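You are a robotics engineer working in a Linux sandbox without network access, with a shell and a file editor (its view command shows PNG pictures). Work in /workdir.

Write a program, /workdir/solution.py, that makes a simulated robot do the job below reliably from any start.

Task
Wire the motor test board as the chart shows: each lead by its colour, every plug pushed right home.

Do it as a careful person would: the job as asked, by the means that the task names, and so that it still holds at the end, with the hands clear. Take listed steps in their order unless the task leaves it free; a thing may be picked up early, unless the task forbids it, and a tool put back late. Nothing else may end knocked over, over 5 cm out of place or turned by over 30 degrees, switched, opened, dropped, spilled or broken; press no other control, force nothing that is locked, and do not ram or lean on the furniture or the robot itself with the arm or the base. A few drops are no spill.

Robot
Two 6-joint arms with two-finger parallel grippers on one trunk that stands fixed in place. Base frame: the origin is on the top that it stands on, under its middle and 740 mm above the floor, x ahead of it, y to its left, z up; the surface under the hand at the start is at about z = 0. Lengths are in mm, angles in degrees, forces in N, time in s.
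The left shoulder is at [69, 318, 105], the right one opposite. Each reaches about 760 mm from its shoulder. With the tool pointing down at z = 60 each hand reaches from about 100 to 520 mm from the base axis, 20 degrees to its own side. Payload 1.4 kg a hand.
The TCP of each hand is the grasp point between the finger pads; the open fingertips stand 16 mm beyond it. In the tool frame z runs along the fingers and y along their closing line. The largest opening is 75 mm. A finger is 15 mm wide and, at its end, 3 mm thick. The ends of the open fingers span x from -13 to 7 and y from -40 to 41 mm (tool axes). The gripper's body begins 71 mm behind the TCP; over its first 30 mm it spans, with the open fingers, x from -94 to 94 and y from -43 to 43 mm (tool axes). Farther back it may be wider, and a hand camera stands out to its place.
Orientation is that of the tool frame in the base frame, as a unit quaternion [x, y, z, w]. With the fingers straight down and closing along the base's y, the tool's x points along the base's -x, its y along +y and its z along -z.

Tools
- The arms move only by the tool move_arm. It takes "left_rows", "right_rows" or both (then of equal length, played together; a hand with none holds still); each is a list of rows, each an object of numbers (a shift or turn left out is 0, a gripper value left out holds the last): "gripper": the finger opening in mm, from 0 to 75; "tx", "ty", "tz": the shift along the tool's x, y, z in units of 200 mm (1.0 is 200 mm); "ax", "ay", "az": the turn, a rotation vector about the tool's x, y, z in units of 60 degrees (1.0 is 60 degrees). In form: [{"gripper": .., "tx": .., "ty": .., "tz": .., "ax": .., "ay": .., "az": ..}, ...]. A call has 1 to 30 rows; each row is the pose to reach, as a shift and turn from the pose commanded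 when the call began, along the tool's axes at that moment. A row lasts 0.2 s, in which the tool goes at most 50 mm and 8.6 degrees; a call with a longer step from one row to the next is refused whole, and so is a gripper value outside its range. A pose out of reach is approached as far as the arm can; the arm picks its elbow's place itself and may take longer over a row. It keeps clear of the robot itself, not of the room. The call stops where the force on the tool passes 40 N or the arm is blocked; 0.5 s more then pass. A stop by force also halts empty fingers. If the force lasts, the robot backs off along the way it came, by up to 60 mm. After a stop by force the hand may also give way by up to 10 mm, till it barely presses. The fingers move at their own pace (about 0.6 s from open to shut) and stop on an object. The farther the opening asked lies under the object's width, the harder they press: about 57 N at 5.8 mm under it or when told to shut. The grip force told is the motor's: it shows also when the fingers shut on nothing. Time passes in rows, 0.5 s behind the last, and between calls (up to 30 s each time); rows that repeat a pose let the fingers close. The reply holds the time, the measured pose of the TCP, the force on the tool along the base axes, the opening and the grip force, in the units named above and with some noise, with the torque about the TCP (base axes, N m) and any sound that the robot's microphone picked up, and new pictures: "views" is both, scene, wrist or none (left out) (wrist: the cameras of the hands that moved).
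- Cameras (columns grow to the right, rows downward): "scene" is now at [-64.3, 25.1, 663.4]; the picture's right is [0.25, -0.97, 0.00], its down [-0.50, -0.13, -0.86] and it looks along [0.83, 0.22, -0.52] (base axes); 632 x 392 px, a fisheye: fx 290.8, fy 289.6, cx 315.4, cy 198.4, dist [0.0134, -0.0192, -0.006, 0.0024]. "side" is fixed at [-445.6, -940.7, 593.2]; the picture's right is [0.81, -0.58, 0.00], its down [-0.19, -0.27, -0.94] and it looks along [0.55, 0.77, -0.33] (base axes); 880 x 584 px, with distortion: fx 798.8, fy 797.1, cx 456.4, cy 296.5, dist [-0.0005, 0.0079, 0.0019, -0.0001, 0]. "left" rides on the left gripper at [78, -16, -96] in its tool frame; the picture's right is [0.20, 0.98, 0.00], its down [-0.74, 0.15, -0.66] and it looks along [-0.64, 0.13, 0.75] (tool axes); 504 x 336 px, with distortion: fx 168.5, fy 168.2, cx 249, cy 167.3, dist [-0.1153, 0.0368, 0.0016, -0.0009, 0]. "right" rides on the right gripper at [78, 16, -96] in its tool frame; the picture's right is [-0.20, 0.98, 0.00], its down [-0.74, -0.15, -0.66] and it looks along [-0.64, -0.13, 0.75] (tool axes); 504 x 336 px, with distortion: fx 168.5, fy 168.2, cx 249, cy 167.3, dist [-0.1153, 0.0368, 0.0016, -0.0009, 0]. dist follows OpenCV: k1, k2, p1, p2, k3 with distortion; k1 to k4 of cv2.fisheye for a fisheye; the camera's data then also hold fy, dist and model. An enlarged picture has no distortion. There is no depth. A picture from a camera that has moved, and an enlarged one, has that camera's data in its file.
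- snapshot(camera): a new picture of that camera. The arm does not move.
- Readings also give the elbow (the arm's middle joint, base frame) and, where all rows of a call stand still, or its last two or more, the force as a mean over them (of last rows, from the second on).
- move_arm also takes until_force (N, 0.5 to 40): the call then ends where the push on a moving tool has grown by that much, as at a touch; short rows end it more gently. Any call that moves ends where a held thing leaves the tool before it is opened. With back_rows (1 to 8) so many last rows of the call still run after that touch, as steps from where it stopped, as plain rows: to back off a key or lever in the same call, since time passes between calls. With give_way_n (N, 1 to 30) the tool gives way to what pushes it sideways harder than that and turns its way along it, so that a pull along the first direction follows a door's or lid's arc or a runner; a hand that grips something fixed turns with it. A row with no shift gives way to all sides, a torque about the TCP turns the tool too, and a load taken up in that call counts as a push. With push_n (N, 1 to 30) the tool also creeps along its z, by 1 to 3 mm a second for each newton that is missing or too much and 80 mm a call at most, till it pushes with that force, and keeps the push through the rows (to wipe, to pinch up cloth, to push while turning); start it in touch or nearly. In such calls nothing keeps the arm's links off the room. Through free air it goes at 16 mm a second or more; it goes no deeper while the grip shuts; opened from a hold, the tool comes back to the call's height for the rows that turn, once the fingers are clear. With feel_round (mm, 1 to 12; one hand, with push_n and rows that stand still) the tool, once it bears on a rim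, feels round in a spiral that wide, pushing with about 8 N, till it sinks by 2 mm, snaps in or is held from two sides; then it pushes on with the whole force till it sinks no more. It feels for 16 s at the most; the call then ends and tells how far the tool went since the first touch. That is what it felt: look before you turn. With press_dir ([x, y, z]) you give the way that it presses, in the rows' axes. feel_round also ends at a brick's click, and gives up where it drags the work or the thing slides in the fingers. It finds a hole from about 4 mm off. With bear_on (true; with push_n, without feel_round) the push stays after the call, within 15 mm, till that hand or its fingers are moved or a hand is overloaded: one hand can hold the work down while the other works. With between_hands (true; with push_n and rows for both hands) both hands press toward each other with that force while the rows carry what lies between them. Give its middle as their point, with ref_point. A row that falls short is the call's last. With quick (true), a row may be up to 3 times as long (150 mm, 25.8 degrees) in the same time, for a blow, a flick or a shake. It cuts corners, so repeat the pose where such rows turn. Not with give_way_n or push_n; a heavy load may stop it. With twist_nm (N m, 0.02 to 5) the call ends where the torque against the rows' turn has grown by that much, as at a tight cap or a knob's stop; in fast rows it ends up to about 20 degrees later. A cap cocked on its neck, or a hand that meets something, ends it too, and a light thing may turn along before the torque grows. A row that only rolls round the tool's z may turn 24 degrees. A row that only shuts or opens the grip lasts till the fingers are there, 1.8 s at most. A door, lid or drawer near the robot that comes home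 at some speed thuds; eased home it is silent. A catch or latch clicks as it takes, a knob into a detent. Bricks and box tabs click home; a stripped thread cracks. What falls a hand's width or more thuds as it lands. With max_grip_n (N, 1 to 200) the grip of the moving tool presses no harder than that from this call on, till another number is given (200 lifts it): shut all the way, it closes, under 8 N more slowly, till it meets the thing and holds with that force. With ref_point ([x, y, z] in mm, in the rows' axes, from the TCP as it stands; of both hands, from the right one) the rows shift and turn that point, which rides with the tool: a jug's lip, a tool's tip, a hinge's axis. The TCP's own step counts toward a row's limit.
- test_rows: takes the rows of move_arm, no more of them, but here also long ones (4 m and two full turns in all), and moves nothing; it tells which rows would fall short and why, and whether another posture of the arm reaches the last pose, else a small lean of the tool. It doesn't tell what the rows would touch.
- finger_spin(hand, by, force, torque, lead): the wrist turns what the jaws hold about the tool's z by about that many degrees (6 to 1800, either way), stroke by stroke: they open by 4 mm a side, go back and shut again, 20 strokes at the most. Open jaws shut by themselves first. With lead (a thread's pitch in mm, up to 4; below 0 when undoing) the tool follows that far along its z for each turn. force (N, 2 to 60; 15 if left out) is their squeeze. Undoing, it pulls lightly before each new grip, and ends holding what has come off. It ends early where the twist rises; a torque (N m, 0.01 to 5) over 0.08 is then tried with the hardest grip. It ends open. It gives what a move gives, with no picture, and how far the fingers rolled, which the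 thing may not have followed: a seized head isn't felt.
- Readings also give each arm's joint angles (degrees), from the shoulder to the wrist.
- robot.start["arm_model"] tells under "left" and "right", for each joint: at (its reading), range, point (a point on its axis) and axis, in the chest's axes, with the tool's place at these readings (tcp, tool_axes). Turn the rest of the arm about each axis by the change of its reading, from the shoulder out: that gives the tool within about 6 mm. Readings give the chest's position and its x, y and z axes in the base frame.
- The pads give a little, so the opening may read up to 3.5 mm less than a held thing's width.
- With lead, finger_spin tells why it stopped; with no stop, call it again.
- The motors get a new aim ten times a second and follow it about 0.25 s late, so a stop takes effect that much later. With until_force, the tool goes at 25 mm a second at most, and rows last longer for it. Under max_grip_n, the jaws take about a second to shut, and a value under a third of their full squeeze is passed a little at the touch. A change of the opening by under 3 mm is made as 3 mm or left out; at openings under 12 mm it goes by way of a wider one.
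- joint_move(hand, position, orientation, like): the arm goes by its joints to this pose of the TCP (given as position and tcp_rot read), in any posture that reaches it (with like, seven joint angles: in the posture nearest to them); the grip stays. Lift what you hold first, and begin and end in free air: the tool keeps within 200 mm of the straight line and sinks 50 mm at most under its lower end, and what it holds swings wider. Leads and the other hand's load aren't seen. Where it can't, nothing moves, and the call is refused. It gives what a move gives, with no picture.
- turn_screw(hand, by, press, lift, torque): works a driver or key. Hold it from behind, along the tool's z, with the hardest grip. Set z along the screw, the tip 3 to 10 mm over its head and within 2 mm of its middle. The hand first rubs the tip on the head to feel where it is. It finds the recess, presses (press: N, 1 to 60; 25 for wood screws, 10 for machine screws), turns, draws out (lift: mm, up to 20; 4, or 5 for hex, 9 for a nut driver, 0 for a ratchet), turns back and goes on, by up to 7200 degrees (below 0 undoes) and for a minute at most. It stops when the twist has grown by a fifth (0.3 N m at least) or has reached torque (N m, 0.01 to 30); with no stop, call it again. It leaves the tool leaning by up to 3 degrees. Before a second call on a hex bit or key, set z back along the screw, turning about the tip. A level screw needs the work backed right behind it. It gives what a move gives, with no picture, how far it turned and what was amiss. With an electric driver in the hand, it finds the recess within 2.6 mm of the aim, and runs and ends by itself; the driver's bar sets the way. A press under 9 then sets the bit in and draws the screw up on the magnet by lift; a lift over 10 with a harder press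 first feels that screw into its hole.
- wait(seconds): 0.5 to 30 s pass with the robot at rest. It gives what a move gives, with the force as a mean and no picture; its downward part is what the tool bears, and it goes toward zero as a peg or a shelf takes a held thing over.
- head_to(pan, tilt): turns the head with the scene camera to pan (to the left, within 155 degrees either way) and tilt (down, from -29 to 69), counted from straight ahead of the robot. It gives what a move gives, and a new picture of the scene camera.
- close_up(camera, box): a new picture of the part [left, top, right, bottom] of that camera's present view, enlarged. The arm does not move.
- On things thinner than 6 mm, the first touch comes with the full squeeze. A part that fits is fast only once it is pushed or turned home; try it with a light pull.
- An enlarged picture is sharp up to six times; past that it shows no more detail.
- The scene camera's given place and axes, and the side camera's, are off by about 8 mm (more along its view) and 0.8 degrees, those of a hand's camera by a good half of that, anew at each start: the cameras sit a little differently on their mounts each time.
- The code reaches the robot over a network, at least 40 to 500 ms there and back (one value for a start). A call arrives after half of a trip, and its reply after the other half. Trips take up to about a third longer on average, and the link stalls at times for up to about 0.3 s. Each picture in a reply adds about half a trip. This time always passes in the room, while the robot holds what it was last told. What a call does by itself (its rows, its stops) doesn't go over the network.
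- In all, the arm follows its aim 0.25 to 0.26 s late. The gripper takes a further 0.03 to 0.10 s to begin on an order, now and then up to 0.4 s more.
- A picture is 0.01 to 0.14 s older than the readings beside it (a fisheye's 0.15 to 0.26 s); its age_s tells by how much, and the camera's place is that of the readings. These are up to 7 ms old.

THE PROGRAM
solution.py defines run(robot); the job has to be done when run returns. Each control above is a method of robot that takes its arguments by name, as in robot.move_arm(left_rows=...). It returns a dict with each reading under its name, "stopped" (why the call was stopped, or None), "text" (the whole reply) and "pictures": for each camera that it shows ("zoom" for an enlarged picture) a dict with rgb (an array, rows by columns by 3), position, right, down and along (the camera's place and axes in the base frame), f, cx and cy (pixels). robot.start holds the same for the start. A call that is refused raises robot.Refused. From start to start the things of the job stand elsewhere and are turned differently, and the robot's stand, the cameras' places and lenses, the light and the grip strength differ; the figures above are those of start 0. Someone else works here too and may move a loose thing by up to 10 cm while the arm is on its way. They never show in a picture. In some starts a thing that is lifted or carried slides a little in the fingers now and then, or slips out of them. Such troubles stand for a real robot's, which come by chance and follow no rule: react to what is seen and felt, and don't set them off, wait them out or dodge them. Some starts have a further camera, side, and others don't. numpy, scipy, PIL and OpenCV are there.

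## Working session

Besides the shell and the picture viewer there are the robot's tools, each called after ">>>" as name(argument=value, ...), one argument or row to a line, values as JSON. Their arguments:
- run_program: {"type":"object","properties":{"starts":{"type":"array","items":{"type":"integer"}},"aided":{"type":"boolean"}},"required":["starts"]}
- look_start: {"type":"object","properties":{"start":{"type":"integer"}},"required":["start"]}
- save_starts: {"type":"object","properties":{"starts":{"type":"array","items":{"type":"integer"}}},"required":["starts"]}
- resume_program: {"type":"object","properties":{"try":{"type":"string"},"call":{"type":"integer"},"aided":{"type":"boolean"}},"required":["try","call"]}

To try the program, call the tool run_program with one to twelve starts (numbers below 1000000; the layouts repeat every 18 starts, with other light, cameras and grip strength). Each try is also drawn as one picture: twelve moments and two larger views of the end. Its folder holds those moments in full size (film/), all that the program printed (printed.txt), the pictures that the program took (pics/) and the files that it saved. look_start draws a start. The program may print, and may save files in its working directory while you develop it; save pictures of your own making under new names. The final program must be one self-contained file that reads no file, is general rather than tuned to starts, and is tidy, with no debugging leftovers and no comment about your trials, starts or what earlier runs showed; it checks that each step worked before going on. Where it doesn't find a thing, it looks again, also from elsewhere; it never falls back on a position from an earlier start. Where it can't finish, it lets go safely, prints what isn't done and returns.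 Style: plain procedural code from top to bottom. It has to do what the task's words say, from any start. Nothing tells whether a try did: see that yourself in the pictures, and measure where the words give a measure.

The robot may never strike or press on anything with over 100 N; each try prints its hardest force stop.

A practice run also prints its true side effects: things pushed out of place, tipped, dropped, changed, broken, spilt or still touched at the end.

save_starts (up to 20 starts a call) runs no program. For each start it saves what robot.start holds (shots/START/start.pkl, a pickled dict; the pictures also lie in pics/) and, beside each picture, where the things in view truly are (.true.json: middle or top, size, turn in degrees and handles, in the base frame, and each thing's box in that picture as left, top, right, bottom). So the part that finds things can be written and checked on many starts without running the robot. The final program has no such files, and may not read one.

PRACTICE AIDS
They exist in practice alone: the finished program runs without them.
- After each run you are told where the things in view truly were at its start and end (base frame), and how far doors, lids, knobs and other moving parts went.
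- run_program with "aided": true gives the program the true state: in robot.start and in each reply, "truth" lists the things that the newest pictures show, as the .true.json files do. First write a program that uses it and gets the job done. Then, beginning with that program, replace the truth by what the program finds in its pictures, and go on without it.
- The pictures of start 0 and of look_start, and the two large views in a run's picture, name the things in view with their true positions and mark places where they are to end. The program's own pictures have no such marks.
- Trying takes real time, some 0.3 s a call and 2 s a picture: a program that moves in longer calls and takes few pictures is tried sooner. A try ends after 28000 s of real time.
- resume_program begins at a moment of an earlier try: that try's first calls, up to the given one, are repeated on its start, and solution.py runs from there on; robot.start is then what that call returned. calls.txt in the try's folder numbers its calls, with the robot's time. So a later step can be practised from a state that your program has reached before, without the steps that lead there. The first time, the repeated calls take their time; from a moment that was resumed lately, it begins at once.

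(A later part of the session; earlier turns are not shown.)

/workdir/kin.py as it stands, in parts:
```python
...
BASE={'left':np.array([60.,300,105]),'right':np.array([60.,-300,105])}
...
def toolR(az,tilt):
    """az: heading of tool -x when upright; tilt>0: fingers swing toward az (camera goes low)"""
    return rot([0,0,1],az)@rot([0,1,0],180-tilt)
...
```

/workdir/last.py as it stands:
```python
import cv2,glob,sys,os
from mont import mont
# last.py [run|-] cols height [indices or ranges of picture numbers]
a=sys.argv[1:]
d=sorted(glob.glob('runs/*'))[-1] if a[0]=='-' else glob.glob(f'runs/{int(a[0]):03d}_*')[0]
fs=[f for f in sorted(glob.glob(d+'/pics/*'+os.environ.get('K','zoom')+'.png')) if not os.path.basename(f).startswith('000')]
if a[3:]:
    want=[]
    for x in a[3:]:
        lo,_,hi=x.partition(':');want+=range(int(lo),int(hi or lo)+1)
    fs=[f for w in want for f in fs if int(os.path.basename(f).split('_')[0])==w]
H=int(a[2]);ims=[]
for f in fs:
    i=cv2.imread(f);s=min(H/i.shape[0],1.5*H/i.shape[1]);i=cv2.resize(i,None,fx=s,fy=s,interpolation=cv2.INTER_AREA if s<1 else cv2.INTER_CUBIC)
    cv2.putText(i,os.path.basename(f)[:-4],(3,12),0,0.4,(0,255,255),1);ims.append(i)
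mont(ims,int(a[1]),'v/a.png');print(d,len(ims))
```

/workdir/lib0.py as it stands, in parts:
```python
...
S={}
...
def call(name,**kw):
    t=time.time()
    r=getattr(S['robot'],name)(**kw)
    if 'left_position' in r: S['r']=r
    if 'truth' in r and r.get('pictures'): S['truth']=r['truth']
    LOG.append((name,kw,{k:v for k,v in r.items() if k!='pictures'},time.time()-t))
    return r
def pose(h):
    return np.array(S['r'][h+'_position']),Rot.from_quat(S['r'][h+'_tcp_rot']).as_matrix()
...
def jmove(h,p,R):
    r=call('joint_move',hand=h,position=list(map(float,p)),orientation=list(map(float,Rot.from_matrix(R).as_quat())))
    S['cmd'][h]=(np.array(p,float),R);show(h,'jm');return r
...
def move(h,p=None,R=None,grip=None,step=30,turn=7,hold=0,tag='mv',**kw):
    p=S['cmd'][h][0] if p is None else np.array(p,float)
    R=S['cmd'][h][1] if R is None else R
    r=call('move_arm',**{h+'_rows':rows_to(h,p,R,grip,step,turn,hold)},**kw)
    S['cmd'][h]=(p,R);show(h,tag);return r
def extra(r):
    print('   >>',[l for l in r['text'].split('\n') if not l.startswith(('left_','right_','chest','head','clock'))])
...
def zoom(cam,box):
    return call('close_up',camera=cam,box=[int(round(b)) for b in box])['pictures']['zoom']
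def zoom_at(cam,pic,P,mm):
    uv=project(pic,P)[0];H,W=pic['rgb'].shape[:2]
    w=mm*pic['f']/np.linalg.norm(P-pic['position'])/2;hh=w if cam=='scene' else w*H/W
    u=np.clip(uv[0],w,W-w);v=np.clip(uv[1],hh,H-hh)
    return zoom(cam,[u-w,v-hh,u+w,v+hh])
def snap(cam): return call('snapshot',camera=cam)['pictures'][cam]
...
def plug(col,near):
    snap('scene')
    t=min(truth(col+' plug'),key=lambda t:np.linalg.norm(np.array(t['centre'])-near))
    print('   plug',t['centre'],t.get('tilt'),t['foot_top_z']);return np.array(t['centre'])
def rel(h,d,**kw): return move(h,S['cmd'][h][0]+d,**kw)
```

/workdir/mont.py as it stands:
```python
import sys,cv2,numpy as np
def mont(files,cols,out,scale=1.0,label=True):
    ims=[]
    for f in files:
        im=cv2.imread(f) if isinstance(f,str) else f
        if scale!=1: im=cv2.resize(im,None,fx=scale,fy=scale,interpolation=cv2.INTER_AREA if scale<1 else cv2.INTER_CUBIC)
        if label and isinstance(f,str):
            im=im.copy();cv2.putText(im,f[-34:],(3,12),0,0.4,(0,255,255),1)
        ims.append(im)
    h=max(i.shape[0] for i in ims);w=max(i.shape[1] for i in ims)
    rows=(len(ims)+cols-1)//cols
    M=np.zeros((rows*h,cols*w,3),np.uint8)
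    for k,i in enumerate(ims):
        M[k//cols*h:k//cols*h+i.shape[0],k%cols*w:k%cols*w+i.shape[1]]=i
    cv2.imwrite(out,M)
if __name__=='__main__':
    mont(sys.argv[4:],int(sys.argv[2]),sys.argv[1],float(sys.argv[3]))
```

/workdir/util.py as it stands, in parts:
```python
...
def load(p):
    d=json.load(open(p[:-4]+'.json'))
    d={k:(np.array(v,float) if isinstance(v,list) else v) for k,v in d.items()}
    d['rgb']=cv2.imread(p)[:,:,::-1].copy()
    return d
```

View /workdir/start0/pics/000_scene.png

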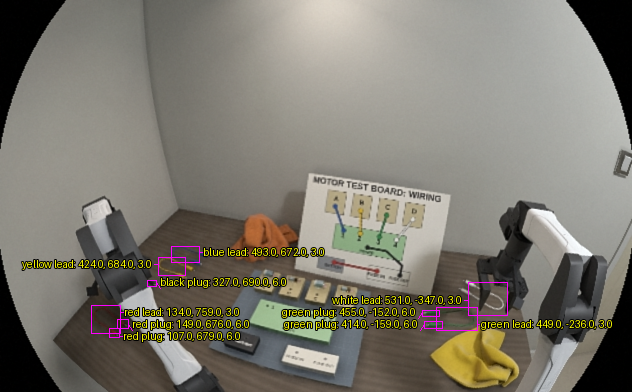

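View /workdir/start0/pics/000_side.png

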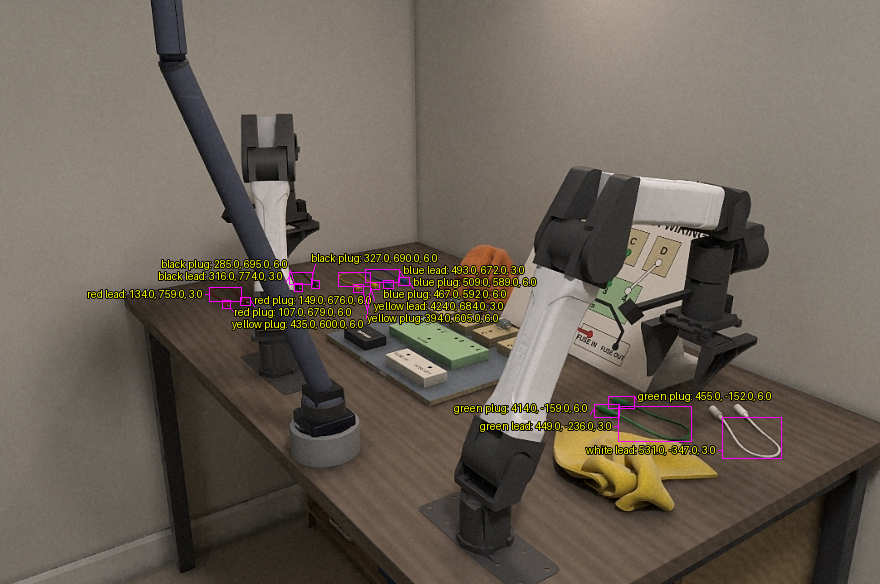

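```bash
cd /workdir && cat runs/013_start0/calls.txt | tail -45 && cat runs/013_start0/printed.txt && cat e1.py e2.py e3.py
```

```text
62 47.8 s move_arm
63 48.6 s move_arm
64 48.7 s snapshot
65 49.5 s move_arm
66 49.6 s snapshot
67 52.3 s move_arm
68 52.4 s snapshot
69 52.5 s close_up
70 52.7 s close_up
71 52.9 s snapshot
72 53.7 s move_arm
73 53.8 s snapshot
74 54.7 s move_arm
75 54.8 s snapshot
76 55.7 s move_arm
77 55.8 s snapshot
78 56.6 s move_arm
79 56.7 s snapshot
80 56.9 s close_up
81 57.7 s move_arm
82 58.6 s move_arm
83 58.7 s snapshot
84 58.8 s close_up
85 59.7 s move_arm
86 60.5 s move_arm
87 60.6 s snapshot
88 60.7 s close_up
89 61.6 s move_arm
90 62.4 s move_arm
91 63.2 s move_arm
92 64.0 s move_arm
93 64.8 s move_arm
94 64.9 s snapshot
95 65.1 s close_up
96 65.3 s close_up
97 66.1 s move_arm
98 66.9 s move_arm
99 67.7 s move_arm
100 68.5 s move_arm
101 69.4 s move_arm
102 70.2 s move_arm
103 71.0 s move_arm
104 71.8 s move_arm
105 71.9 s snapshot
106 72.0 s close_up
mv 2 t53.7 rt1.4 right [241.9  85.5  71.7] off [ 2.1 -2.5 -5.5] [-0.7 -0.2 -0.6] F [4.1, 8.2, 3.2] op 9.4 57.3 None
   plug [248.0, 99.0, 53.0] 2 [31.0, 76.0]
mv 4 t54.7 rt1.4 right [241.1  81.6  72.4] off [ 0.6 -3.9 -7.6] [-0.8 -0.3 -0.6] F [5.2, 9.7, 0.7] op 9.4 57.3 None
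   plug [248.0, 96.0, 54.0] 2 [31.0, 76.0]
mv 6 t55.7 rt1.3 right [241.1  81.6  72.2] off [-0.1 -4.4 -9.9] [-0.8 -0.3 -0.6] F [0.4, 1.9, -1.6] op 9.4 57.2 None
   plug [248.0, 96.0, 54.0] 2 [31.0, 77.0]
mv 8 t56.6 rt1.2 right [241.2  80.9  72.3] off [ -0.7  -5.6 -11.9] [-1.  -0.3 -0.6] F [-0.1, -1.2, -2.6] op 9.4 57.0 None
   plug [247.0, 95.0, 54.0] 2 [32.0, 77.0]
mv 11 t57.7 rt1.3 right [241.3  81.   72.4] off [-0.6 -5.5 -7.8] [-0.9 -0.3 -0.6] F [2.0, 4.2, 0.6] op 9.4 56.8 None
[64.8, 26.9, 0.0, 82.7, 52.6, 91.0, 1.2] [ 0.   0.4 -2.2  1.1 -0.7 -0.4] {}
mv 12 t58.6 rt1.3 right [241.8  82.6  71.1] off [-0.1 -3.9 -5.1] [-0.5 -0.4 -0.7] F [1.7, 4.0, 1.3] op 9.4 56.5 None
[64.9, 26.9, 0.0, 83.0, 51.8, 91.1, 1.2] [-0.1  0.5 -1.7  1.1 -0.8 -0.4] {}
   plug [248.0, 97.0, 53.0] 1 [31.0, 76.0]
mv 15 t59.7 rt1.3 right [241.5  82.3  69.9] off [-0.4 -4.2 -2.3] [-0.5 -0.5 -0.5] F [2.4, 4.9, 2.8] op 9.4 57.1 None
[64.9, 26.8, 0.0, 83.5, 51.5, 91.1, 1.1] [-0.1  0.6 -1.4  0.5 -0.8 -0.3] {}
mv 16 t60.5 rt1.4 right [241.5  82.4  68.5] off [-0.4 -4.1  0.3] [-0.5 -0.5 -0.5] F [4.3, 7.1, 5.7] op 9.4 56.7 None
[64.9, 26.8, 0.0, 83.9, 51.0, 91.1, 1.2] [-0.1  0.7 -1.1  0.1 -0.8 -0.4] {}
   plug [248.0, 96.0, 51.0] 2 [28.0, 73.0]
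mv 19 t61.6 rt1.3 right [241.5  82.4  66.9] off [-0.4 -4.1  2.7] [-0.4 -0.6 -0.5] F [3.9, 6.2, 6.7] op 9.4 57.0 None
[64.9, 26.7, 0.0, 84.3, 50.5, 91.1, 1.2] [-0.1  1.  -0.7 -0.2 -0.8 -0.4] {}
mv 20 t62.4 rt1.3 right [240.9  82.1  66.2] off [-1.  -4.4  6. ] [ 0.1 -0.8 -0.5] F [2.8, 6.1, 7.6] op 9.4 57.1 None
[65.0, 26.3, 0.0, 85.2, 49.6, 91.1, 1.2] [-0.2  1.5 -0.9 -0.2 -0.8 -0.4] {}
mv 21 t63.2 rt1.3 right [240.8  82.2  65.8] off [-1.1 -4.3  9.6] [ 0.1 -0.8 -0.5] F [3.0, 5.3, 9.5] op 9.4 57.0 None
[65.0, 26.2, 0.0, 85.5, 49.3, 91.1, 1.2] [-0.2  1.7 -0.5 -0.7 -0.8 -0.4] {}
mv 22 t64.0 rt1.2 right [240.9  82.1  65.3] off [-1.  -4.4 13.1] [ 0.2 -0.9 -0.6] F [2.4, 4.2, 9.9] op 9.4 57.0 None
[65.0, 26.1, 0.0, 85.8, 49.0, 91.1, 1.2] [-0.2  2.  -0.1 -1.3 -0.8 -0.4] {}
mv 23 t64.8 rt1.3 right [240.9  81.8  64.7] off [-1.  -4.7 16.5] [ 0.7 -1.  -0.6] F [0.6, 3.4, 10.6] op 9.4 56.7 None
[65.0, 25.6, 0.0, 86.6, 48.2, 91.1, 1.2] [-0.2  2.6 -0.2 -1.3 -0.8 -0.4] {}
   plug [248.0, 96.0, 48.0] 1 [26.0, 71.0]
mv 27 t66.1 rt1.6 right [240.8  81.8  65.2] off [-1.1 -4.7  9. ] [ 0.7 -1.  -0.6] F [2.8, 4.4, 5.8] op 9.4 56.9 None
mv 28 t66.9 rt1.2 right [241.2  81.7  65.6] off [-0.7 -4.8  1.4] [ 0.7 -1.  -0.6] F [-2.8, -8.3, -2.7] op 9.4 57.4 None
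mv 29 t67.7 rt1.3 right [241.8  81.7  70.1] off [-0.1 -4.8 -2.1] [ 0.5 -0.8 -0.5] F [-4.7, -10.1, -4.4] op 9.4 56.7 None
mv 30 t68.5 rt1.2 right [240.6  80.3  75.4] off [-1.3 -6.2 -4.8] [-0.  -0.8 -0.5] F [-0.2, -4.4, -2.3] op 9.4 57.3 None
mv 31 t69.4 rt1.3 right [240.9  81.1  83.5] off [-1.  -5.4 -4.7] [-0.  -0.8 -0.5] F [-4.3, -7.7, -3.3] op 9.4 57.6 None
mv 32 t70.2 rt1.3 right [240.7  80.1  90.8] off [-1.2 -6.4 -5.4] [-0.2 -0.6 -0.5] F [-3.0, -5.6, -3.5] op 9.4 56.9 None
mv 33 t71.0 rt1.6 right [240.6  79.7  97.1] off [-1.3 -6.8 -7.1] [-0.4 -0.6 -0.5] F [-3.0, -6.8, -5.1] op 9.4 57.0 None
mv 34 t71.8 rt1.1 right [241.   80.4 105.3] off [-0.9 -6.1 -6.9] [-0.2 -0.6 -0.5] F [-2.3, -5.8, -3.3] op 9.4 57.4 None
   plug [247.0, 95.0, 88.0] 2 [65.0, 110.0]
def main(robot):
    S['truth']=robot.start['truth']
    side=robot.start['pictures']['side']
    h='right'
    sc=call('head_to',pan=5,tilt=50)['pictures']['scene']
    g=np.array([414.,-159,6])
    R=toolR(100,40)
    jmove(h,g+[0,0,90],R)
    move(h,g+[0,-3,30],grip=30,hold=1)
    move(h,g+[0,-3,2],hold=1,step=8)
    zoom_at('side',side,g+[0,-20,20],200)
    move(h,grip=0,hold=3)
    zoom_at('side',side,g+[0,-20,20],200)
    move(h,g+[0,0,100],hold=1,step=15)
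    zoom_at('side',side,g+[0,-40,60],400)
    zoom(h,[189,100,309,180])
    move(h,[330,-100,250],hold=3,step=15,views='scene')
    print(truth('green plug'),truth('green lead'))
    zoom_at('side',side,np.array([330,-130,150]),550)
    move(h,[330,-100,250],toolR(100,0),hold=3,step=15,views='scene')
    print(truth('green plug'),truth('green lead'))
    zoom_at('side',side,np.array([330,-130,180]),550)
    move(h,[330,-100,250],toolR(130,-50),hold=3,step=15,views='scene')
    print(truth('green plug'),truth('green lead'))
    zoom_at('side',side,np.array([330,-130,210]),550)
    zoom_at('scene',sc,np.array([330,-130,210]),350)
    snap(h)
def main(robot):
    side=robot.start['pictures']['side']
    h='right'
    p=np.array([250.,-800,200]);v=unit(p+[-20,80,0]-side['position'])
    z=unit(np.cross(v,[0,0,1]))
    out=[]
    for R,g in ((np.c_[np.cross(v,z),v,z],0),(np.c_[v,np.cross(z,v),z],12),(None,30)):
        if R is not None:
            print(ik(h,p,R)); jmove(h,p,R)
        move(h,grip=g,hold=2)
        out.append((pose(h),zoom_at('side',side,p-z*90,400)))
    pickle.dump(out,open('g.pkl','wb'))
def plug(col,near):
    snap('scene')
    t=min(truth(col+' plug'),key=lambda t:np.linalg.norm(np.array(t['centre'])-near))
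    print('   plug',t['centre'],t['tilt'],t['foot_top_z']);return np.array(t['centre'])
def main(robot):
    h='right'
    sc=call('head_to',pan=-10,tilt=35)['pictures']['scene']
    p=np.array([300.,100,300]);v=unit(p+[-20,-60,0]-sc['position'])
    z=unit(np.array([.25,.93,0])-v*(v@[.25,.93,0]))
    out=[]
    for R,g in ((np.c_[np.cross(-v,z),-v,z],0),(np.c_[v,np.cross(z,v),z],12)):
        print(ik(h,p,R)); jmove(h,p,R)
        move(h,grip=g,hold=2)
        out.append((pose(h),zoom_at('scene',sc,p-z*80,290)))
    pickle.dump(out,open('g.pkl','wb'))
    sc=call('head_to',pan=5,tilt=55)['pictures']['scene']
    g=np.array([414.,-159,6])
    R=toolR(-80+3,0)
    jmove(h,[400,-330,130],toolR(0,0))
    jmove(h,g+[0,0,90],R)
    move(h,g+[0,-3,40],grip=30,hold=1)
    zoom(h,[169,70,329,176])
    r=move(h,g+[0,-3,0],until_force=6,step=8);extra(r)
    zoom(h,[169,70,329,176])
    p,_=pose(h);S['cmd'][h]=(p-[0,0,4],R)
    move(h,grip=0,hold=1)
    move(h,p+[0,0,80])
    plug('green',pose(h)[0])
    zoom(h,[189,100,309,180])
    R=toolR(64,45);d=R[:,0]
    s=np.array([248.5,96.5,30])
    move(h,s-d*22+[0,0,40],R)
    move(h,s-d*22+[0,0,15],R)
    c=plug('green',pose(h)[0]);print('tip',c+d*20)
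    zoom(h,[189,90,309,170])
    zoom_at('side',robot.start['pictures']['side'],s,220)
```

```bash
cd /workdir && cat > e5.py <<'EOF'
def main(robot):
    h='right';R=toolR(64,18.5);p=np.array([241.9,86.5,48.2]);S['cmd'][h]=(p,R)
    side=snap('side')
    def look(z=True):
        c=plug('green',pose(h)[0])
        if z: zoom(h,[207,110,291,166])
        return c
    for k in range(9):
        r=rel(h,np.array([0,0,-6]));print(r['right_joint angles']);extra(r)
        look(k in (2,5,8))
    zoom_at('side',side,np.array([255,95,45]),180)
    r=rel(h,np.array([0,0,66]))
    look()
    for k in range(6):
        r=rel(h,np.array([0,0,8]));extra(r)
        look(0)
    look()
EOF
cat kin.py lib0.py e5.py > solution.py
```

```text
(no output)
```

>>> resume_program(
  try="013_start0",
  call=96,
  aided=true,
)

```text
start 0: the program ran to its end; ended at 82 s after 40 calls; force stops 0; side effects: patch green a is still touched; patch green is still touched; picture: runs/014_start0/film.png
truly, at the start (base frame, mm): red lead middle [134.0, 759.0, 3.0]; red plug middle [107.0, 679.0, 6.0], turned -5.0 degrees; red plug middle [149.0, 676.0, 6.0], turned 176.0 degrees; black lead middle [316.0, 774.0, 3.0]; black plug middle [285.0, 695.0, 6.0], turned -7.0 degrees; black plug middle [327.0, 690.0, 6.0], turned 174.0 degrees; blue lead middle [493.0, 672.0, 3.0]; blue plug middle [467.0, 592.0, 6.0], turned -4.0 degrees; blue plug middle [509.0, 589.0, 6.0], turned 177.0 degrees; yellow lead middle [424.0, 684.0, 3.0]; yellow plug middle [394.0, 605.0, 6.0], turned -8.0 degrees; yellow plug middle [435.0, 600.0, 6.0], turned 174.0 degrees; green lead middle [449.0, -236.0, 3.0]; green plug middle [414.0, -159.0, 6.0], turned -170.0 degrees; green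 plug middle [455.0, -152.0, 6.0], turned 10.0 degrees; white lead middle [531.0, -347.0, 3.0]
truly, at the end (base frame, mm): red lead middle [134.0, 759.0, 3.0]; red plug middle [107.0, 679.0, 6.0], turned -5.0 degrees; red plug middle [149.0, 676.0, 6.0], turned 176.0 degrees; black lead middle [316.0, 774.0, 3.0]; black plug middle [285.0, 695.0, 6.0], turned -7.0 degrees; black plug middle [327.0, 690.0, 6.0], turned 174.0 degrees; blue lead middle [493.0, 672.0, 3.0]; blue plug middle [467.0, 592.0, 6.0], turned -4.0 degrees; blue plug middle [509.0, 589.0, 6.0], turned 177.0 degrees; yellow lead middle [424.0, 684.0, 3.0]; yellow plug middle [394.0, 605.0, 6.0], turned -8.0 degrees; yellow plug middle [435.0, 600.0, 6.0], turned 174.0 degrees; green lead middle [314.0, 69.0, 58.0]; green plug middle [247.0, 93.0, 77.0], turned 44.0 degrees; green plug middle [424.0, 12.0, 8.0], turned 68.0 degrees; white lead middle [531.0, -347.0, 3.0]

mv 16 t72.3 rt1.7 right [240.6  82.6  57.7] off [-1.3 -3.9 51.5] [ 2.9 -2.1 -0.7] F [-1.8, -4.3, 23.1] op 9.4 56.5 None
[65.0, 23.8, 0.0, 91.3, 42.9, 91.1, 1.3]
   >> ["right joints allow a turn about the tool's z of: [120.0, -120.0]"]
   plug [248.0, 96.0, 44.0] 1 [21.0, 66.0]
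mv 18 t73.3 rt1.5 right [240.6  83.3  57.3] off [-1.3 -3.2 57.1] [ 3.2 -2.2 -0.5] F [-3.3, -5.8, 26.0] op 9.4 56.9 None
[65.1, 23.7, 0.0, 91.7, 42.4, 91.2, 1.3]
   >> ["right joints allow a turn about the tool's z of: [120.0, -120.0]"]
   plug [248.0, 96.0, 44.0] 2 [21.0, 66.0]
mv 20 t74.3 rt1.6 right [240.8  82.8  53.6] off [-1.1 -3.7 59.4] [ 3.  -2.1 -0.5] F [-3.8, -7.8, 27.3] op 9.4 56.6 None
[65.0, 23.9, 0.0, 92.2, 41.7, 91.1, 1.3]
   >> ["right joints allow a turn about the tool's z of: [120.0, -120.0]"]
   plug [248.0, 96.0, 44.0] 2 [21.0, 66.0]
mv 24 t76.0 rt2.0 right [242.6  84.   60.9] off [ 0.7 -2.5  0.7] [ 1.  -1.2 -0.5] F [-4.8, -10.6, -2.0] op 9.4 57.4 None
   plug [249.0, 97.0, 44.0] 5 [21.0, 67.0]
mv 27 t77.1 rt1.4 right [242.2  84.1  61.6] off [ 0.3 -2.4 -6.6] [ 0.9 -1.1 -0.4] F [-3.2, -8.8, -6.7] op 9.4 57.4 None
   >> ["right joints allow a turn about the tool's z of: [120.0, -120.0]"]
   plug [249.0, 97.0, 44.0] 5 [21.0, 67.0]
mv 29 t78.0 rt1.4 right [242.7  84.5  63.9] off [  0.8  -2.  -12.3] [ 0.5 -1.  -0.4] F [-4.8, -10.6, -10.1] op 9.4 56.7 None
   >> ["right joints allow a turn about the tool's z of: [120.0, -120.0]"]
   plug [249.0, 98.0, 46.0] 6 [23.0, 69.0]
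mv 31 t79.0 rt1.3 right [242.1  82.   75.4] off [ 0.2 -4.5 -8.8] [-0.2 -0.6 -0.5] F [-0.5, -4.0, -3.5] op 9.4 56.4 None
   >> ["right joints allow a turn about the tool's z of: [120.0, -120.0]", 'heard: pop']
   plug [247.0, 94.0, 57.0] 7 [34.0, 80.0]
mv 33 t79.9 rt1.3 right [241.3  80.6  82.4] off [-0.6 -5.9 -9.8] [-0.7 -0.3 -0.4] F [-1.1, -2.1, -2.2] op 9.4 57.2 None
   >> ["right joints allow a turn about the tool's z of: [120.0, -120.0]"]
   plug [247.0, 94.0, 64.0] 7 [41.0, 87.0]
mv 35 t80.9 rt1.4 right [241.3  80.   88.4] off [ -0.6  -6.5 -11.8] [-0.9 -0.3 -0.4] F [-0.4, -2.1, -3.4] op 9.4 56.9 None
   >> ["right joints allow a turn about the tool's z of: [120.0, -120.0]"]
   plug [247.0, 93.0, 70.0] 7 [47.0, 93.0]
mv 37 t81.8 rt1.4 right [241.   79.5  95.1] off [ -0.9  -7.  -13.1] [-1.1 -0.2 -0.3] F [-0.5, -0.9, -2.4] op 9.4 56.9 None
   >> ["right joints allow a turn about the tool's z of: [120.0, -120.0]"]
   plug [247.0, 93.0, 77.0] 8 [54.0, 100.0]
   plug [247.0, 93.0, 77.0] 8 [54.0, 100.0]
```

```bash
cd /workdir && head -30 runs/014_start0/printed.txt && python3 last.py - 3 330
```

```text
mv 2 t66.3 rt1.2 right [241.1  81.9  63.8] off [-0.8 -4.6 21.6] [ 1.  -1.2 -0.7] F [0.6, 3.1, 14.3] op 9.4 57.3 None
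[64.9, 25.4, 0.0, 87.3, 47.5, 91.1, 1.2]
   >> ["right joints allow a turn about the tool's z of: [120.0, -120.0]"]
   plug [248.0, 96.0, 48.0] 1 [25.0, 70.0]
mv 4 t67.2 rt1.3 right [240.6  82.   59.7] off [-1.3 -4.5 23.5] [ 1.1 -1.2 -0.5] F [1.0, 1.3, 12.3] op 9.4 57.3 None
[65.0, 25.3, 0.0, 88.3, 46.4, 91.1, 1.2]
   >> ["right joints allow a turn about the tool's z of: [120.0, -120.0]", 'heard: snap']
   plug [248.0, 96.0, 44.0] 1 [21.0, 66.0]
mv 6 t68.2 rt1.3 right [240.8  81.9  59.3] off [-1.1 -4.6 29.1] [ 1.3 -1.4 -0.6] F [-0.3, 1.1, 15.5] op 9.4 57.0 None
[65.0, 25.1, 0.0, 88.8, 45.8, 91.1, 1.2]
   >> ["right joints allow a turn about the tool's z of: [120.0, -120.0]"]
   plug [248.0, 96.0, 44.0] 1 [21.0, 66.0]
mv 9 t69.3 rt1.3 right [240.7  81.9  59. ] off [-1.2 -4.6 34.8] [ 2.1 -1.6 -0.6] F [-0.2, -1.4, 16.6] op 9.4 56.9 None
[65.0, 24.5, 0.0, 89.8, 44.7, 91.1, 1.3]
   >> ["right joints allow a turn about the tool's z of: [120.0, -120.0]"]
   plug [248.0, 96.0, 44.0] 1 [21.0, 66.0]
mv 11 t70.3 rt1.5 right [240.6  82.3  58.6] off [-1.3 -4.2 40.4] [ 2.1 -1.6 -0.6] F [-0.7, -1.5, 19.9] op 9.4 56.8 None
[65.0, 24.5, 0.0, 89.9, 44.6, 91.1, 1.3]
   >> ["right joints allow a turn about the tool's z of: [120.0, -120.0]"]
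   plug [248.0, 96.0, 44.0] 1 [21.0, 66.0]
mv 13 t71.2 rt1.6 right [240.8  82.3  58.1] off [-1.1 -4.2 45.9] [ 2.3 -1.9 -0.6] F [-1.7, -3.4, 21.5] op 9.4 56.8 None
[65.0, 24.3, 0.0, 90.4, 43.9, 91.1, 1.3]
   >> ["right joints allow a turn about the tool's z of: [120.0, -120.0]"]
   plug [248.0, 96.0, 44.0] 1 [21.0, 66.0]
mv 16 t72.3 rt1.7 right [240.6  82.6  57.7] off [-1.3 -3.9 51.5] [ 2.9 -2.1 -0.7] F [-1.8, -4.3, 23.1] op 9.4 56.5 None
[65.0, 23.8, 0.0, 91.3, 42.9, 91.1, 1.3]
   >> ["right joints allow a turn about the tool's z of: [120.0, -120.0]"]
   plug [248.0, 96.0, 44.0] 1 [21.0, 66.0]
mv 18 t73.3 rt1.5 right [240.6  83.3  57.3] off [-1.3 -3.2 57.1] [ 3.2 -2.2 -0.5] F [-3.3, -5.8, 26.0] op 9.4 56.9 None
[65.1, 23.7, 0.0, 91.7, 42.4, 91.2, 1.3]
runs/014_start0 7
```

View /workdir/v/a.png

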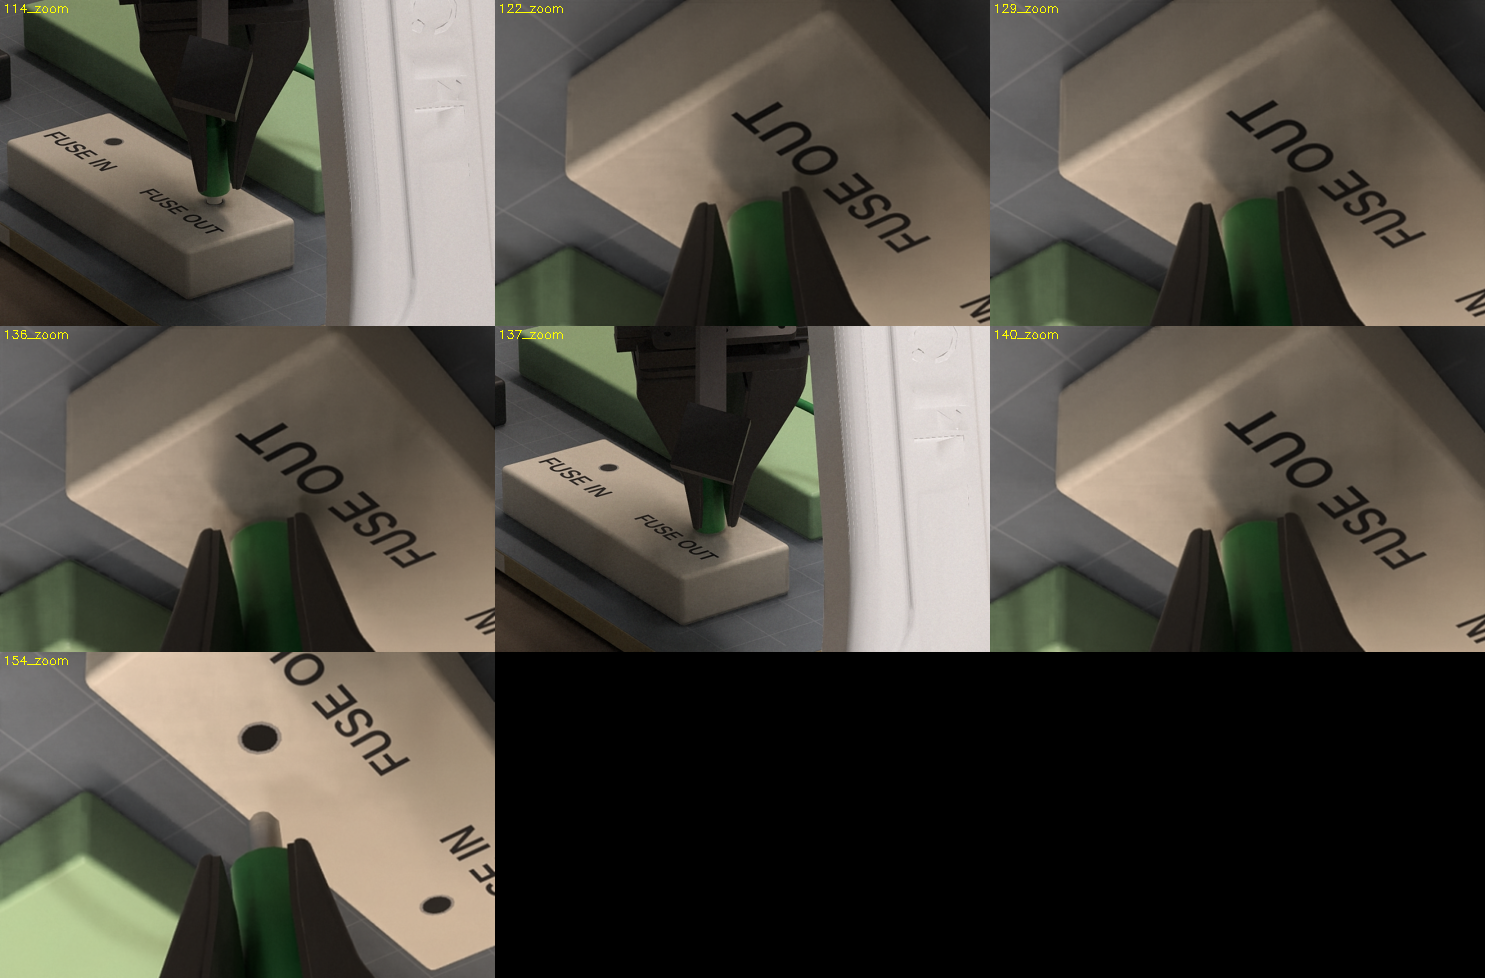

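```bash
cd /workdir
cat > e6.py <<'EOF'
def look_at(P,mm):
    d=np.array(P)-[-64,25,663]
    pic=call('head_to',pan=float(np.degrees(np.arctan2(d[1],d[0]))),tilt=float(np.degrees(np.arctan2(-d[2],np.hypot(d[0],d[1])))))['pictures']['scene']
    return zoom_at('scene',pic,np.array(P,float),mm)
def at(h,az,r,z): return BASE[h]*[1,1,0]+[r*np.cos(np.radians(az)),r*np.sin(np.radians(az)),z]
def main(robot):
    global show
    show=lambda *a:None
    t0=time.time()
    jmove('left',at('left',75,380,180),toolR(75,15))
    jmove('right',at('right',-70,380,180),toolR(-70,15))
    look_at([350,100,0],700)
    look_at([490,-340,0],640)
    look_at([430,520,0],640)
    for h in BASE:
        zoom(h,[165,90,333,202])
        move(h,grip=0)
        zoom(h,[207,110,291,166])
    jmove('left',at('left',20,380,200),toolR(20,20))
    jmove('left',at('left',-35,380,200),toolR(-35,20))
    look_at([300,600,0],760)
    print(time.strftime('%X',time.gmtime(t0)),round(time.time()-t0),S['r']['clock'])
EOF
cat kin.py lib0.py e6.py > solution.py; python3 - <<'EOF'
import pickle,numpy as np
for s in range(18):
    d=pickle.load(open(f'/workdir/shots/{s}/start.pkl','rb'))
    print(s,d['left_position'],d['right_position'],d['head pan, tilt'],np.round(d['pictures']['scene']['position']),list(d['pictures']))
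EOF
```

```text
0 [192.1, 630.4, 112.0] [397.9, -294.3, 120.4] [14.7, 31.1] [-64.  25. 663.] ['scene', 'right', 'left', 'side']
1 [189.8, 629.8, 113.3] [397.8, -295.1, 122.0] [25.5, 35.5] [-73.  42. 656.] ['scene', 'right', 'left', 'side']
2 [199.5, 521.2, 112.3] [398.5, -295.1, 120.5] [8.8, 68.8] [-101.    9.  609.] ['scene', 'right', 'left', 'side']
3 [398.7, 295.9, 115.1] [269.8, -465.8, 119.2] [0.6, 68.8] [-100.    1.  609.] ['scene', 'right', 'left', 'side']
4 [190.9, 525.9, 115.1] [398.5, -295.7, 120.8] [10.0, 40.6] [-69.  16. 648.] ['scene', 'right', 'left', 'side']
5 [189.8, 631.0, 113.0] [398.5, -294.5, 121.3] [24.7, 38.9] [-75.  39. 650.] ['scene', 'right', 'left', 'side']
6 [398.7, 294.7, 115.9] [399.4, -295.7, 120.8] [15.9, 33.8] [-61.  28. 655.] ['scene', 'right', 'left', 'side']
7 [208.9, 623.3, 107.8] [400.0, -295.1, 120.3] [1.7, 37.3] [-65.   3. 653.] ['scene', 'right', 'left', 'side']
8 [202.8, 519.3, 115.1] [398.7, -294.2, 121.0] [19.0, 68.8] [-104.   19.  609.] ['scene', 'right', 'left', 'side']
9 [255.7, 480.0, 114.8] [398.9, -294.2, 121.1] [-5.9, 56.0] [-84.  -8. 625.] ['scene', 'right', 'left', 'side']
10 [160.2, 537.0, 121.9] [399.0, -295.4, 120.3] [16.2, 68.8] [-103.   17.  609.] ['scene', 'right', 'left', 'side']
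11 [190.6, 630.5, 111.9] [398.6, -294.8, 120.6] [19.6, 58.6] [-91.  25. 621.] ['scene', 'right', 'left', 'side']
12 [188.6, 630.9, 112.6] [399.6, -295.6, 120.0] [17.5, 62.0] [-94.  21. 617.] ['scene', 'right', 'left', 'side']
13 [188.8, 631.0, 112.9] [398.0, -294.5, 121.0] [15.4, 53.8] [-83.  21. 628.] ['scene', 'right', 'left', 'side']
14 [188.2, 628.6, 111.1] [398.8, -295.0, 120.6] [20.4, 65.7] [-100.   22.  613.] ['scene', 'right', 'left', 'side']
15 [189.6, 631.0, 112.9] [397.4, -294.7, 121.6] [13.7, 27.2] [-62.  24. 670.] ['scene', 'right', 'left', 'side']
16 [189.8, 629.3, 115.8] [395.0, -294.2, 124.7] [17.1, 68.8] [-103.   18.  609.] ['scene', 'right', 'left', 'side']
17 [398.4, 294.7, 110.6] [398.6, -294.6, 123.5] [30.2, 47.3] [-85.  44. 637.] ['scene', 'right', 'left', 'side']
```

>>> run_program(
  starts=[1,2,3,4,5,6],
)

```text
start 1: the program ran to its end; ended at 16 s after 18 calls; force stops 0; side effects: none; picture: runs/015_start1/film.png
truly, at the start (base frame, mm): red lead middle [21.0, 741.0, 3.0]; red plug middle [48.0, 661.0, 6.0], turned 32.0 degrees; red plug middle [83.0, 684.0, 6.0], turned -147.0 degrees; black lead middle [271.0, 739.0, 3.0]; black plug middle [241.0, 660.0, 6.0], turned -7.0 degrees; black plug middle [283.0, 655.0, 6.0], turned 175.0 degrees; blue lead middle [354.0, 688.0, 3.0]; blue plug middle [352.0, 603.0, 6.0], turned 12.0 degrees; blue plug middle [393.0, 613.0, 6.0], turned -167.0 degrees; yellow lead middle [489.0, 766.0, 3.0]; yellow plug middle [452.0, 690.0, 6.0], turned -13.0 degrees; yellow plug middle [493.0, 682.0, 6.0], turned 168.0 degrees; green lead middle [352.0, -252.0, 3.0]; green plug middle [336.0, -169.0, 6.0], turned 177.0 degrees; green plug middle [378.0, -172.0, 6.0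], turned -4.0 degrees; white lead middle [612.0, -326.0, 3.0]
truly, at the end (base frame, mm): red lead middle [21.0, 741.0, 3.0]; red plug middle [48.0, 661.0, 6.0], turned 32.0 degrees; red plug middle [83.0, 684.0, 6.0], turned -147.0 degrees; black lead middle [271.0, 739.0, 3.0]; black plug middle [241.0, 660.0, 6.0], turned -7.0 degrees; black plug middle [283.0, 655.0, 6.0], turned 175.0 degrees; blue lead middle [354.0, 688.0, 3.0]; blue plug middle [352.0, 603.0, 6.0], turned 12.0 degrees; blue plug middle [393.0, 613.0, 6.0], turned -167.0 degrees; yellow lead middle [489.0, 766.0, 3.0]; yellow plug middle [452.0, 690.0, 6.0], turned -13.0 degrees; yellow plug middle [493.0, 682.0, 6.0], turned 168.0 degrees; green lead middle [352.0, -252.0, 3.0]; green plug middle [336.0, -169.0, 6.0], turned 177.0 degrees; green plug middle [378.0, -172.0, 6.0], turned -4.0 degrees; white lead middle [612.0, -326.0, 3.0]
04:21:47 16 16.2

start 2: the program ran to its end; ended at 15 s after 18 calls; force stops 0; side effects: none; picture: runs/015_start2/film.png
truly, at the start (base frame, mm): red lead middle [209.0, 579.0, 3.0]; red plug middle [214.0, 494.0, 6.0], turned 17.0 degrees; red plug middle [254.0, 507.0, 6.0], turned -162.0 degrees; black lead middle [293.0, 634.0, 3.0]; black plug middle [293.0, 549.0, 6.0], turned 14.0 degrees; black plug middle [333.0, 560.0, 6.0], turned -165.0 degrees; blue lead middle [470.0, 516.0, 3.0]; blue plug middle [445.0, 435.0, 6.0], turned -3.0 degrees; blue plug middle [487.0, 433.0, 6.0], turned 178.0 degrees; yellow lead middle [586.0, 600.0, 3.0]; yellow plug middle [531.0, 535.0, 6.0], turned -27.0 degrees; yellow plug middle [569.0, 517.0, 6.0], turned 154.0 degrees; green lead middle [472.0, -463.0, 3.0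]; green plug middle [425.0, -393.0, 6.0], turned -160.0 degrees; green plug middle [465.0, -379.0, 6.0], turned 19.0 degrees; white lead middle [625.0, -414.0, 3.0]
truly, at the end (base frame, mm): red lead middle [209.0, 579.0, 3.0]; red plug middle [214.0, 494.0, 6.0], turned 17.0 degrees; red plug middle [254.0, 507.0, 6.0], turned -162.0 degrees; black lead middle [293.0, 634.0, 3.0]; black plug middle [293.0, 549.0, 6.0], turned 14.0 degrees; black plug middle [333.0, 560.0, 6.0], turned -165.0 degrees; blue lead middle [470.0, 516.0, 3.0]; blue plug middle [445.0, 435.0, 6.0], turned -3.0 degrees; blue plug middle [487.0, 433.0, 6.0], turned 178.0 degrees; yellow lead middle [586.0, 600.0, 3.0]; yellow plug middle [531.0, 535.0, 6.0], turned -27.0 degrees; yellow plug middle [569.0, 517.0, 6.0], turned 154.0 degrees; green lead middle [472.0, -463.0, 3.0]; green plug middle [425.0, -393.0, 6.0], turned -160.0 degrees; green plug middle [465.0, -379.0, 6.0], turned 19.0 degrees; white lead middle [625.0, -414.0, 3.0]
04:21:48 16 14.8

start 3: the program ran to its end; ended at 16 s after 18 calls; force stops 1, the hardest at 40 N; side effects: none; picture: runs/015_start3/film.png
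truly, at the start (base frame, mm): red lead middle [127.0, 495.0, 3.0]; red plug middle [112.0, 412.0, 6.0], turned 3.0 degrees; red plug middle [153.0, 415.0, 6.0], turned -175.0 degrees; black lead middle [307.0, 409.0, 3.0]; black plug middle [321.0, 325.0, 6.0], turned 23.0 degrees; black plug middle [359.0, 342.0, 6.0], turned -156.0 degrees; blue lead middle [483.0, 404.0, 3.0]; blue plug middle [453.0, 325.0, 6.0], turned -7.0 degrees; blue plug middle [495.0, 321.0, 6.0], turned 174.0 degrees; yellow lead middle [603.0, 412.0, 3.0]; yellow plug middle [567.0, 336.0, 6.0], turned -11.0 degrees; yellow plug middle [609.0, 328.0, 6.0], turned 170.0 degrees; green lead middle [438.0, -551.0, 3.0]; green plug middle [413.0, -470.0, 6.0], turned -177.0 degrees; green plug middle [455.0, -468.0, 6.0], turned 3.0 degrees; white lead middle [604.0, -550.0, 3.0]
truly, at the end (base frame, mm): red lead middle [127.0, 495.0, 3.0]; red plug middle [112.0, 412.0, 6.0], turned 3.0 degrees; red plug middle [153.0, 415.0, 6.0], turned -175.0 degrees; black lead middle [307.0, 409.0, 3.0]; black plug middle [321.0, 325.0, 6.0], turned 23.0 degrees; black plug middle [359.0, 342.0, 6.0], turned -156.0 degrees; blue lead middle [483.0, 404.0, 3.0]; blue plug middle [453.0, 325.0, 6.0], turned -7.0 degrees; blue plug middle [495.0, 321.0, 6.0], turned 174.0 degrees; yellow lead middle [603.0, 412.0, 3.0]; yellow plug middle [567.0, 336.0, 6.0], turned -11.0 degrees; yellow plug middle [609.0, 328.0, 6.0], turned 170.0 degrees; green lead middle [438.0, -551.0, 3.0]; green plug middle [413.0, -470.0, 6.0], turned -177.0 degrees; green plug middle [455.0, -468.0, 6.0], turned 3.0 degrees; white lead middle [604.0, -550.0, 3.0]
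04:21:48 15 15.3

start 4: the program ran to its end; ended at 17 s after 18 calls; force stops 1, the hardest at 40 N; side effects: none; picture: runs/015_start4/film.png
truly, at the start (base frame, mm): red lead middle [209.0, 629.0, 3.0]; red plug middle [157.0, 562.0, 6.0], turned -24.0 degrees; red plug middle [195.0, 545.0, 6.0], turned 157.0 degrees; black lead middle [292.0, 651.0, 3.0]; black plug middle [277.0, 568.0, 6.0], turned 3.0 degrees; black plug middle [320.0, 571.0, 6.0], turned -173.0 degrees; blue lead middle [287.0, 553.0, 3.0]; blue plug middle [317.0, 474.0, 6.0], turned 34.0 degrees; blue plug middle [351.0, 498.0, 6.0], turned -144.0 degrees; yellow lead middle [547.0, 502.0, 3.0]; yellow plug middle [532.0, 419.0, 6.0], turned 4.0 degrees; yellow plug middle [574.0, 422.0, 6.0], turned -175.0 degrees; green lead middle [376.0, -387.0, 3.0]; green plug middle [377.0, -304.0, 7.0], turned -57.0 degrees; green plug middle [420.0, -313.0, 6.0], turned 165.0 degrees; white lead middle [590.0, -499.0, 3.0]
truly, at the end (base frame, mm): red lead middle [209.0, 629.0, 3.0]; red plug middle [157.0, 562.0, 6.0], turned -24.0 degrees; red plug middle [195.0, 545.0, 6.0], turned 157.0 degrees; black lead middle [292.0, 651.0, 3.0]; black plug middle [277.0, 568.0, 6.0], turned 3.0 degrees; black plug middle [320.0, 571.0, 6.0], turned -173.0 degrees; blue lead middle [287.0, 553.0, 3.0]; blue plug middle [317.0, 474.0, 6.0], turned 34.0 degrees; blue plug middle [351.0, 498.0, 6.0], turned -144.0 degrees; yellow lead middle [547.0, 502.0, 3.0]; yellow plug middle [532.0, 419.0, 6.0], turned 4.0 degrees; yellow plug middle [574.0, 422.0, 6.0], turned -175.0 degrees; green lead middle [376.0, -387.0, 3.0]; green plug middle [377.0, -304.0, 7.0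], turned -57.0 degrees; green plug middle [420.0, -313.0, 6.0], turned 165.0 degrees; white lead middle [590.0, -499.0, 3.0]
04:22:08 14 16.3

start 5: the program ran to its end; ended at 15 s after 18 calls; force stops 0; side effects: none; picture: runs/015_start5/film.png
truly, at the start (base frame, mm): red lead middle [154.0, 804.0, 3.0]; red plug middle [145.0, 720.0, 6.0], turned 8.0 degrees; red plug middle [186.0, 727.0, 6.0], turned -171.0 degrees; black lead middle [438.0, 722.0, 3.0]; black plug middle [381.0, 660.0, 6.0], turned -29.0 degrees; black plug middle [417.0, 640.0, 6.0], turned 153.0 degrees; blue lead middle [299.0, 743.0, 3.0]; blue plug middle [289.0, 659.0, 6.0], turned 7.0 degrees; blue plug middle [330.0, 664.0, 6.0], turned -172.0 degrees; yellow lead middle [521.0, 681.0, 3.0]; yellow plug middle [471.0, 612.0, 6.0], turned -22.0 degrees; yellow plug middle [510.0, 597.0, 6.0], turned 159.0 degrees; green lead middle [389.0, -213.0, 3.0]; green plug middle [378.0, -129.0, 6.0], turned 173.0 degrees; green plug middle [419.0, -134.0, 6.0], turned -7.0 degrees; white lead middle [462.0, -288.0, 3.0]
truly, at the end (base frame, mm): red lead middle [154.0, 804.0, 3.0]; red plug middle [145.0, 720.0, 6.0], turned 8.0 degrees; red plug middle [186.0, 727.0, 6.0], turned -171.0 degrees; black lead middle [438.0, 722.0, 3.0]; black plug middle [381.0, 660.0, 6.0], turned -29.0 degrees; black plug middle [417.0, 640.0, 6.0], turned 153.0 degrees; blue lead middle [299.0, 743.0, 3.0]; blue plug middle [289.0, 659.0, 6.0], turned 7.0 degrees; blue plug middle [330.0, 664.0, 6.0], turned -172.0 degrees; yellow lead middle [521.0, 681.0, 3.0]; yellow plug middle [471.0, 612.0, 6.0], turned -22.0 degrees; yellow plug middle [510.0, 597.0, 6.0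], turned 159.0 degrees; green lead middle [389.0, -213.0, 3.0]; green plug middle [378.0, -129.0, 6.0], turned 173.0 degrees; green plug middle [419.0, -134.0, 6.0], turned -7.0 degrees; white lead middle [462.0, -288.0, 3.0]
04:21:48 15 15.2

start 6: the program ran to its end; ended at 19 s after 18 calls; force stops 0; side effects: none; picture: runs/015_start6/film.png
truly, at the start (base frame, mm): red lead middle [220.0, 514.0, 3.0]; red plug middle [183.0, 438.0, 6.0], turned -13.0 degrees; red plug middle [224.0, 430.0, 6.0], turned 168.0 degrees; black lead middle [384.0, 409.0, 3.0]; black plug middle [357.0, 329.0, 6.0], turned -5.0 degrees; black plug middle [399.0, 325.0, 6.0], turned 176.0 degrees; blue lead middle [464.0, 413.0, 3.0]; blue plug middle [458.0, 338.0, 6.0], turned -7.0 degrees; blue plug middle [500.0, 333.0, 6.0], turned 173.0 degrees; yellow lead middle [485.0, 550.0, 3.0]; yellow plug middle [451.0, 473.0, 6.0], turned 97.0 degrees; yellow plug middle [493.0, 466.0, 6.0], turned 172.0 degrees; green lead middle [435.0, -514.0, 3.0]; green plug middle [408.0, -434.0, 6.0], turned -175.0 degrees; green plug middle [450.0, -430.0, 6.0], turned 4.0 degrees; white lead middle [602.0, -539.0, 3.0]
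truly, at the end (base frame, mm): red lead middle [220.0, 514.0, 3.0]; red plug middle [183.0, 438.0, 6.0], turned -13.0 degrees; red plug middle [224.0, 430.0, 6.0], turned 168.0 degrees; black lead middle [384.0, 409.0, 3.0]; black plug middle [357.0, 329.0, 6.0], turned -5.0 degrees; black plug middle [399.0, 325.0, 6.0], turned 176.0 degrees; blue lead middle [464.0, 413.0, 3.0]; blue plug middle [458.0, 338.0, 6.0], turned -7.0 degrees; blue plug middle [500.0, 333.0, 6.0], turned 173.0 degrees; yellow lead middle [485.0, 550.0, 3.0]; yellow plug middle [451.0, 473.0, 6.0], turned 97.0 degrees; yellow plug middle [493.0, 466.0, 6.0], turned 172.0 degrees; green lead middle [435.0, -514.0, 3.0]; green plug middle [408.0, -434.0, 6.0], turned -175.0 degrees; green plug middle [450.0, -430.0, 6.0], turned 4.0 degrees; white lead middle [602.0, -539.0, 3.0]
04:22:08 16 18.8
```

```bash
cd /workdir && python3 - <<'EOF'
import pickle
for s in (3,4):
    L=pickle.load(open(f'runs/015_start{s}/log.pkl','rb'))
    for i,(n,kw,r,t) in enumerate(L):
        if n=='joint_move': print(s,i,kw['hand'],[round(x) for x in kw['position']],r['clock'],r[kw['hand']+'_position'],r[kw['hand']+'_ft_force'],r['stopped'])
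        elif r.get('stopped'): print(s,i,n,r['text'])
EOF
ls runs/015_start3/pics; python3 mont.py v/a.png 3 0.8 runs/015_start{1,2,3,4,5,6}/pics/004_zoom.png
```

```text
3 0 left [158, 667, 180] 1.5 [318.9, 551.0, 145.9] [-0.2, 0.8, 0.6] stopped (left hand): the force on the tool passed its limit at 40 N (the readings are from after the stop); the commanded pose is now the measured one
3 1 right [190, -657, 180] 2.7 [188.8, -656.8, 181.2] [-3.3, 9.3, -7.4] None
3 14 left [417, 430, 200] 12.6 [417.5, 427.7, 192.2] [-6.1, -1.8, -7.8] None
3 15 left [371, 82, 200] 14.1 [371.9, 81.0, 199.8] [1.0, 0.4, -0.2] None
4 0 left [158, 667, 180] 1.4 [168.7, 653.8, 177.1] [0.9, 2.5, 2.2] stopped (left hand): the force on the tool passed its limit at 40 N (the readings are from after the stop); the commanded pose is now the measured one
4 1 right [190, -657, 180] 3.1 [190.5, -658.9, 173.9] [-0.8, 1.5, -3.4] None
4 14 left [417, 430, 200] 13.5 [418.9, 430.7, 194.2] [2.5, 1.2, 0.0] None
4 15 left [371, 82, 200] 15.0 [374.5, 79.3, 196.0] [7.5, -4.2, 5.1] None
000_left.json
000_left.png
000_right.json
000_right.png
000_scene.json
000_scene.png
000_side.json
000_side.png
003_scene.json
003_scene.png
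004_zoom.json
004_zoom.png
005_scene.json
005_scene.png
006_zoom.json
006_zoom.png
007_scene.json
007_scene.png
008_zoom.json
008_zoom.png
009_zoom.json
009_zoom.png
011_zoom.json
011_zoom.png
012_zoom.json
012_zoom.png
014_zoom.json
014_zoom.png
018_scene.json
018_scene.png
019_zoom.json
019_zoom.png
```

```bash
cd /workdir && python3 mont.py v/a.png 3 0.8 runs/015_start{3,4,6}/pics/007_scene.png runs/015_start{3,4,6}/pics/019_zoom.png; ls runs/015_start3/film
```

```text
00_0s.png
01_4s.png
02_4s.png
03_6s.png
04_6s.png
05_8s.png
06_8s.png
07_14s.png
08_14s.png
09_15s.png
10_15s.png
11_16s.png
```

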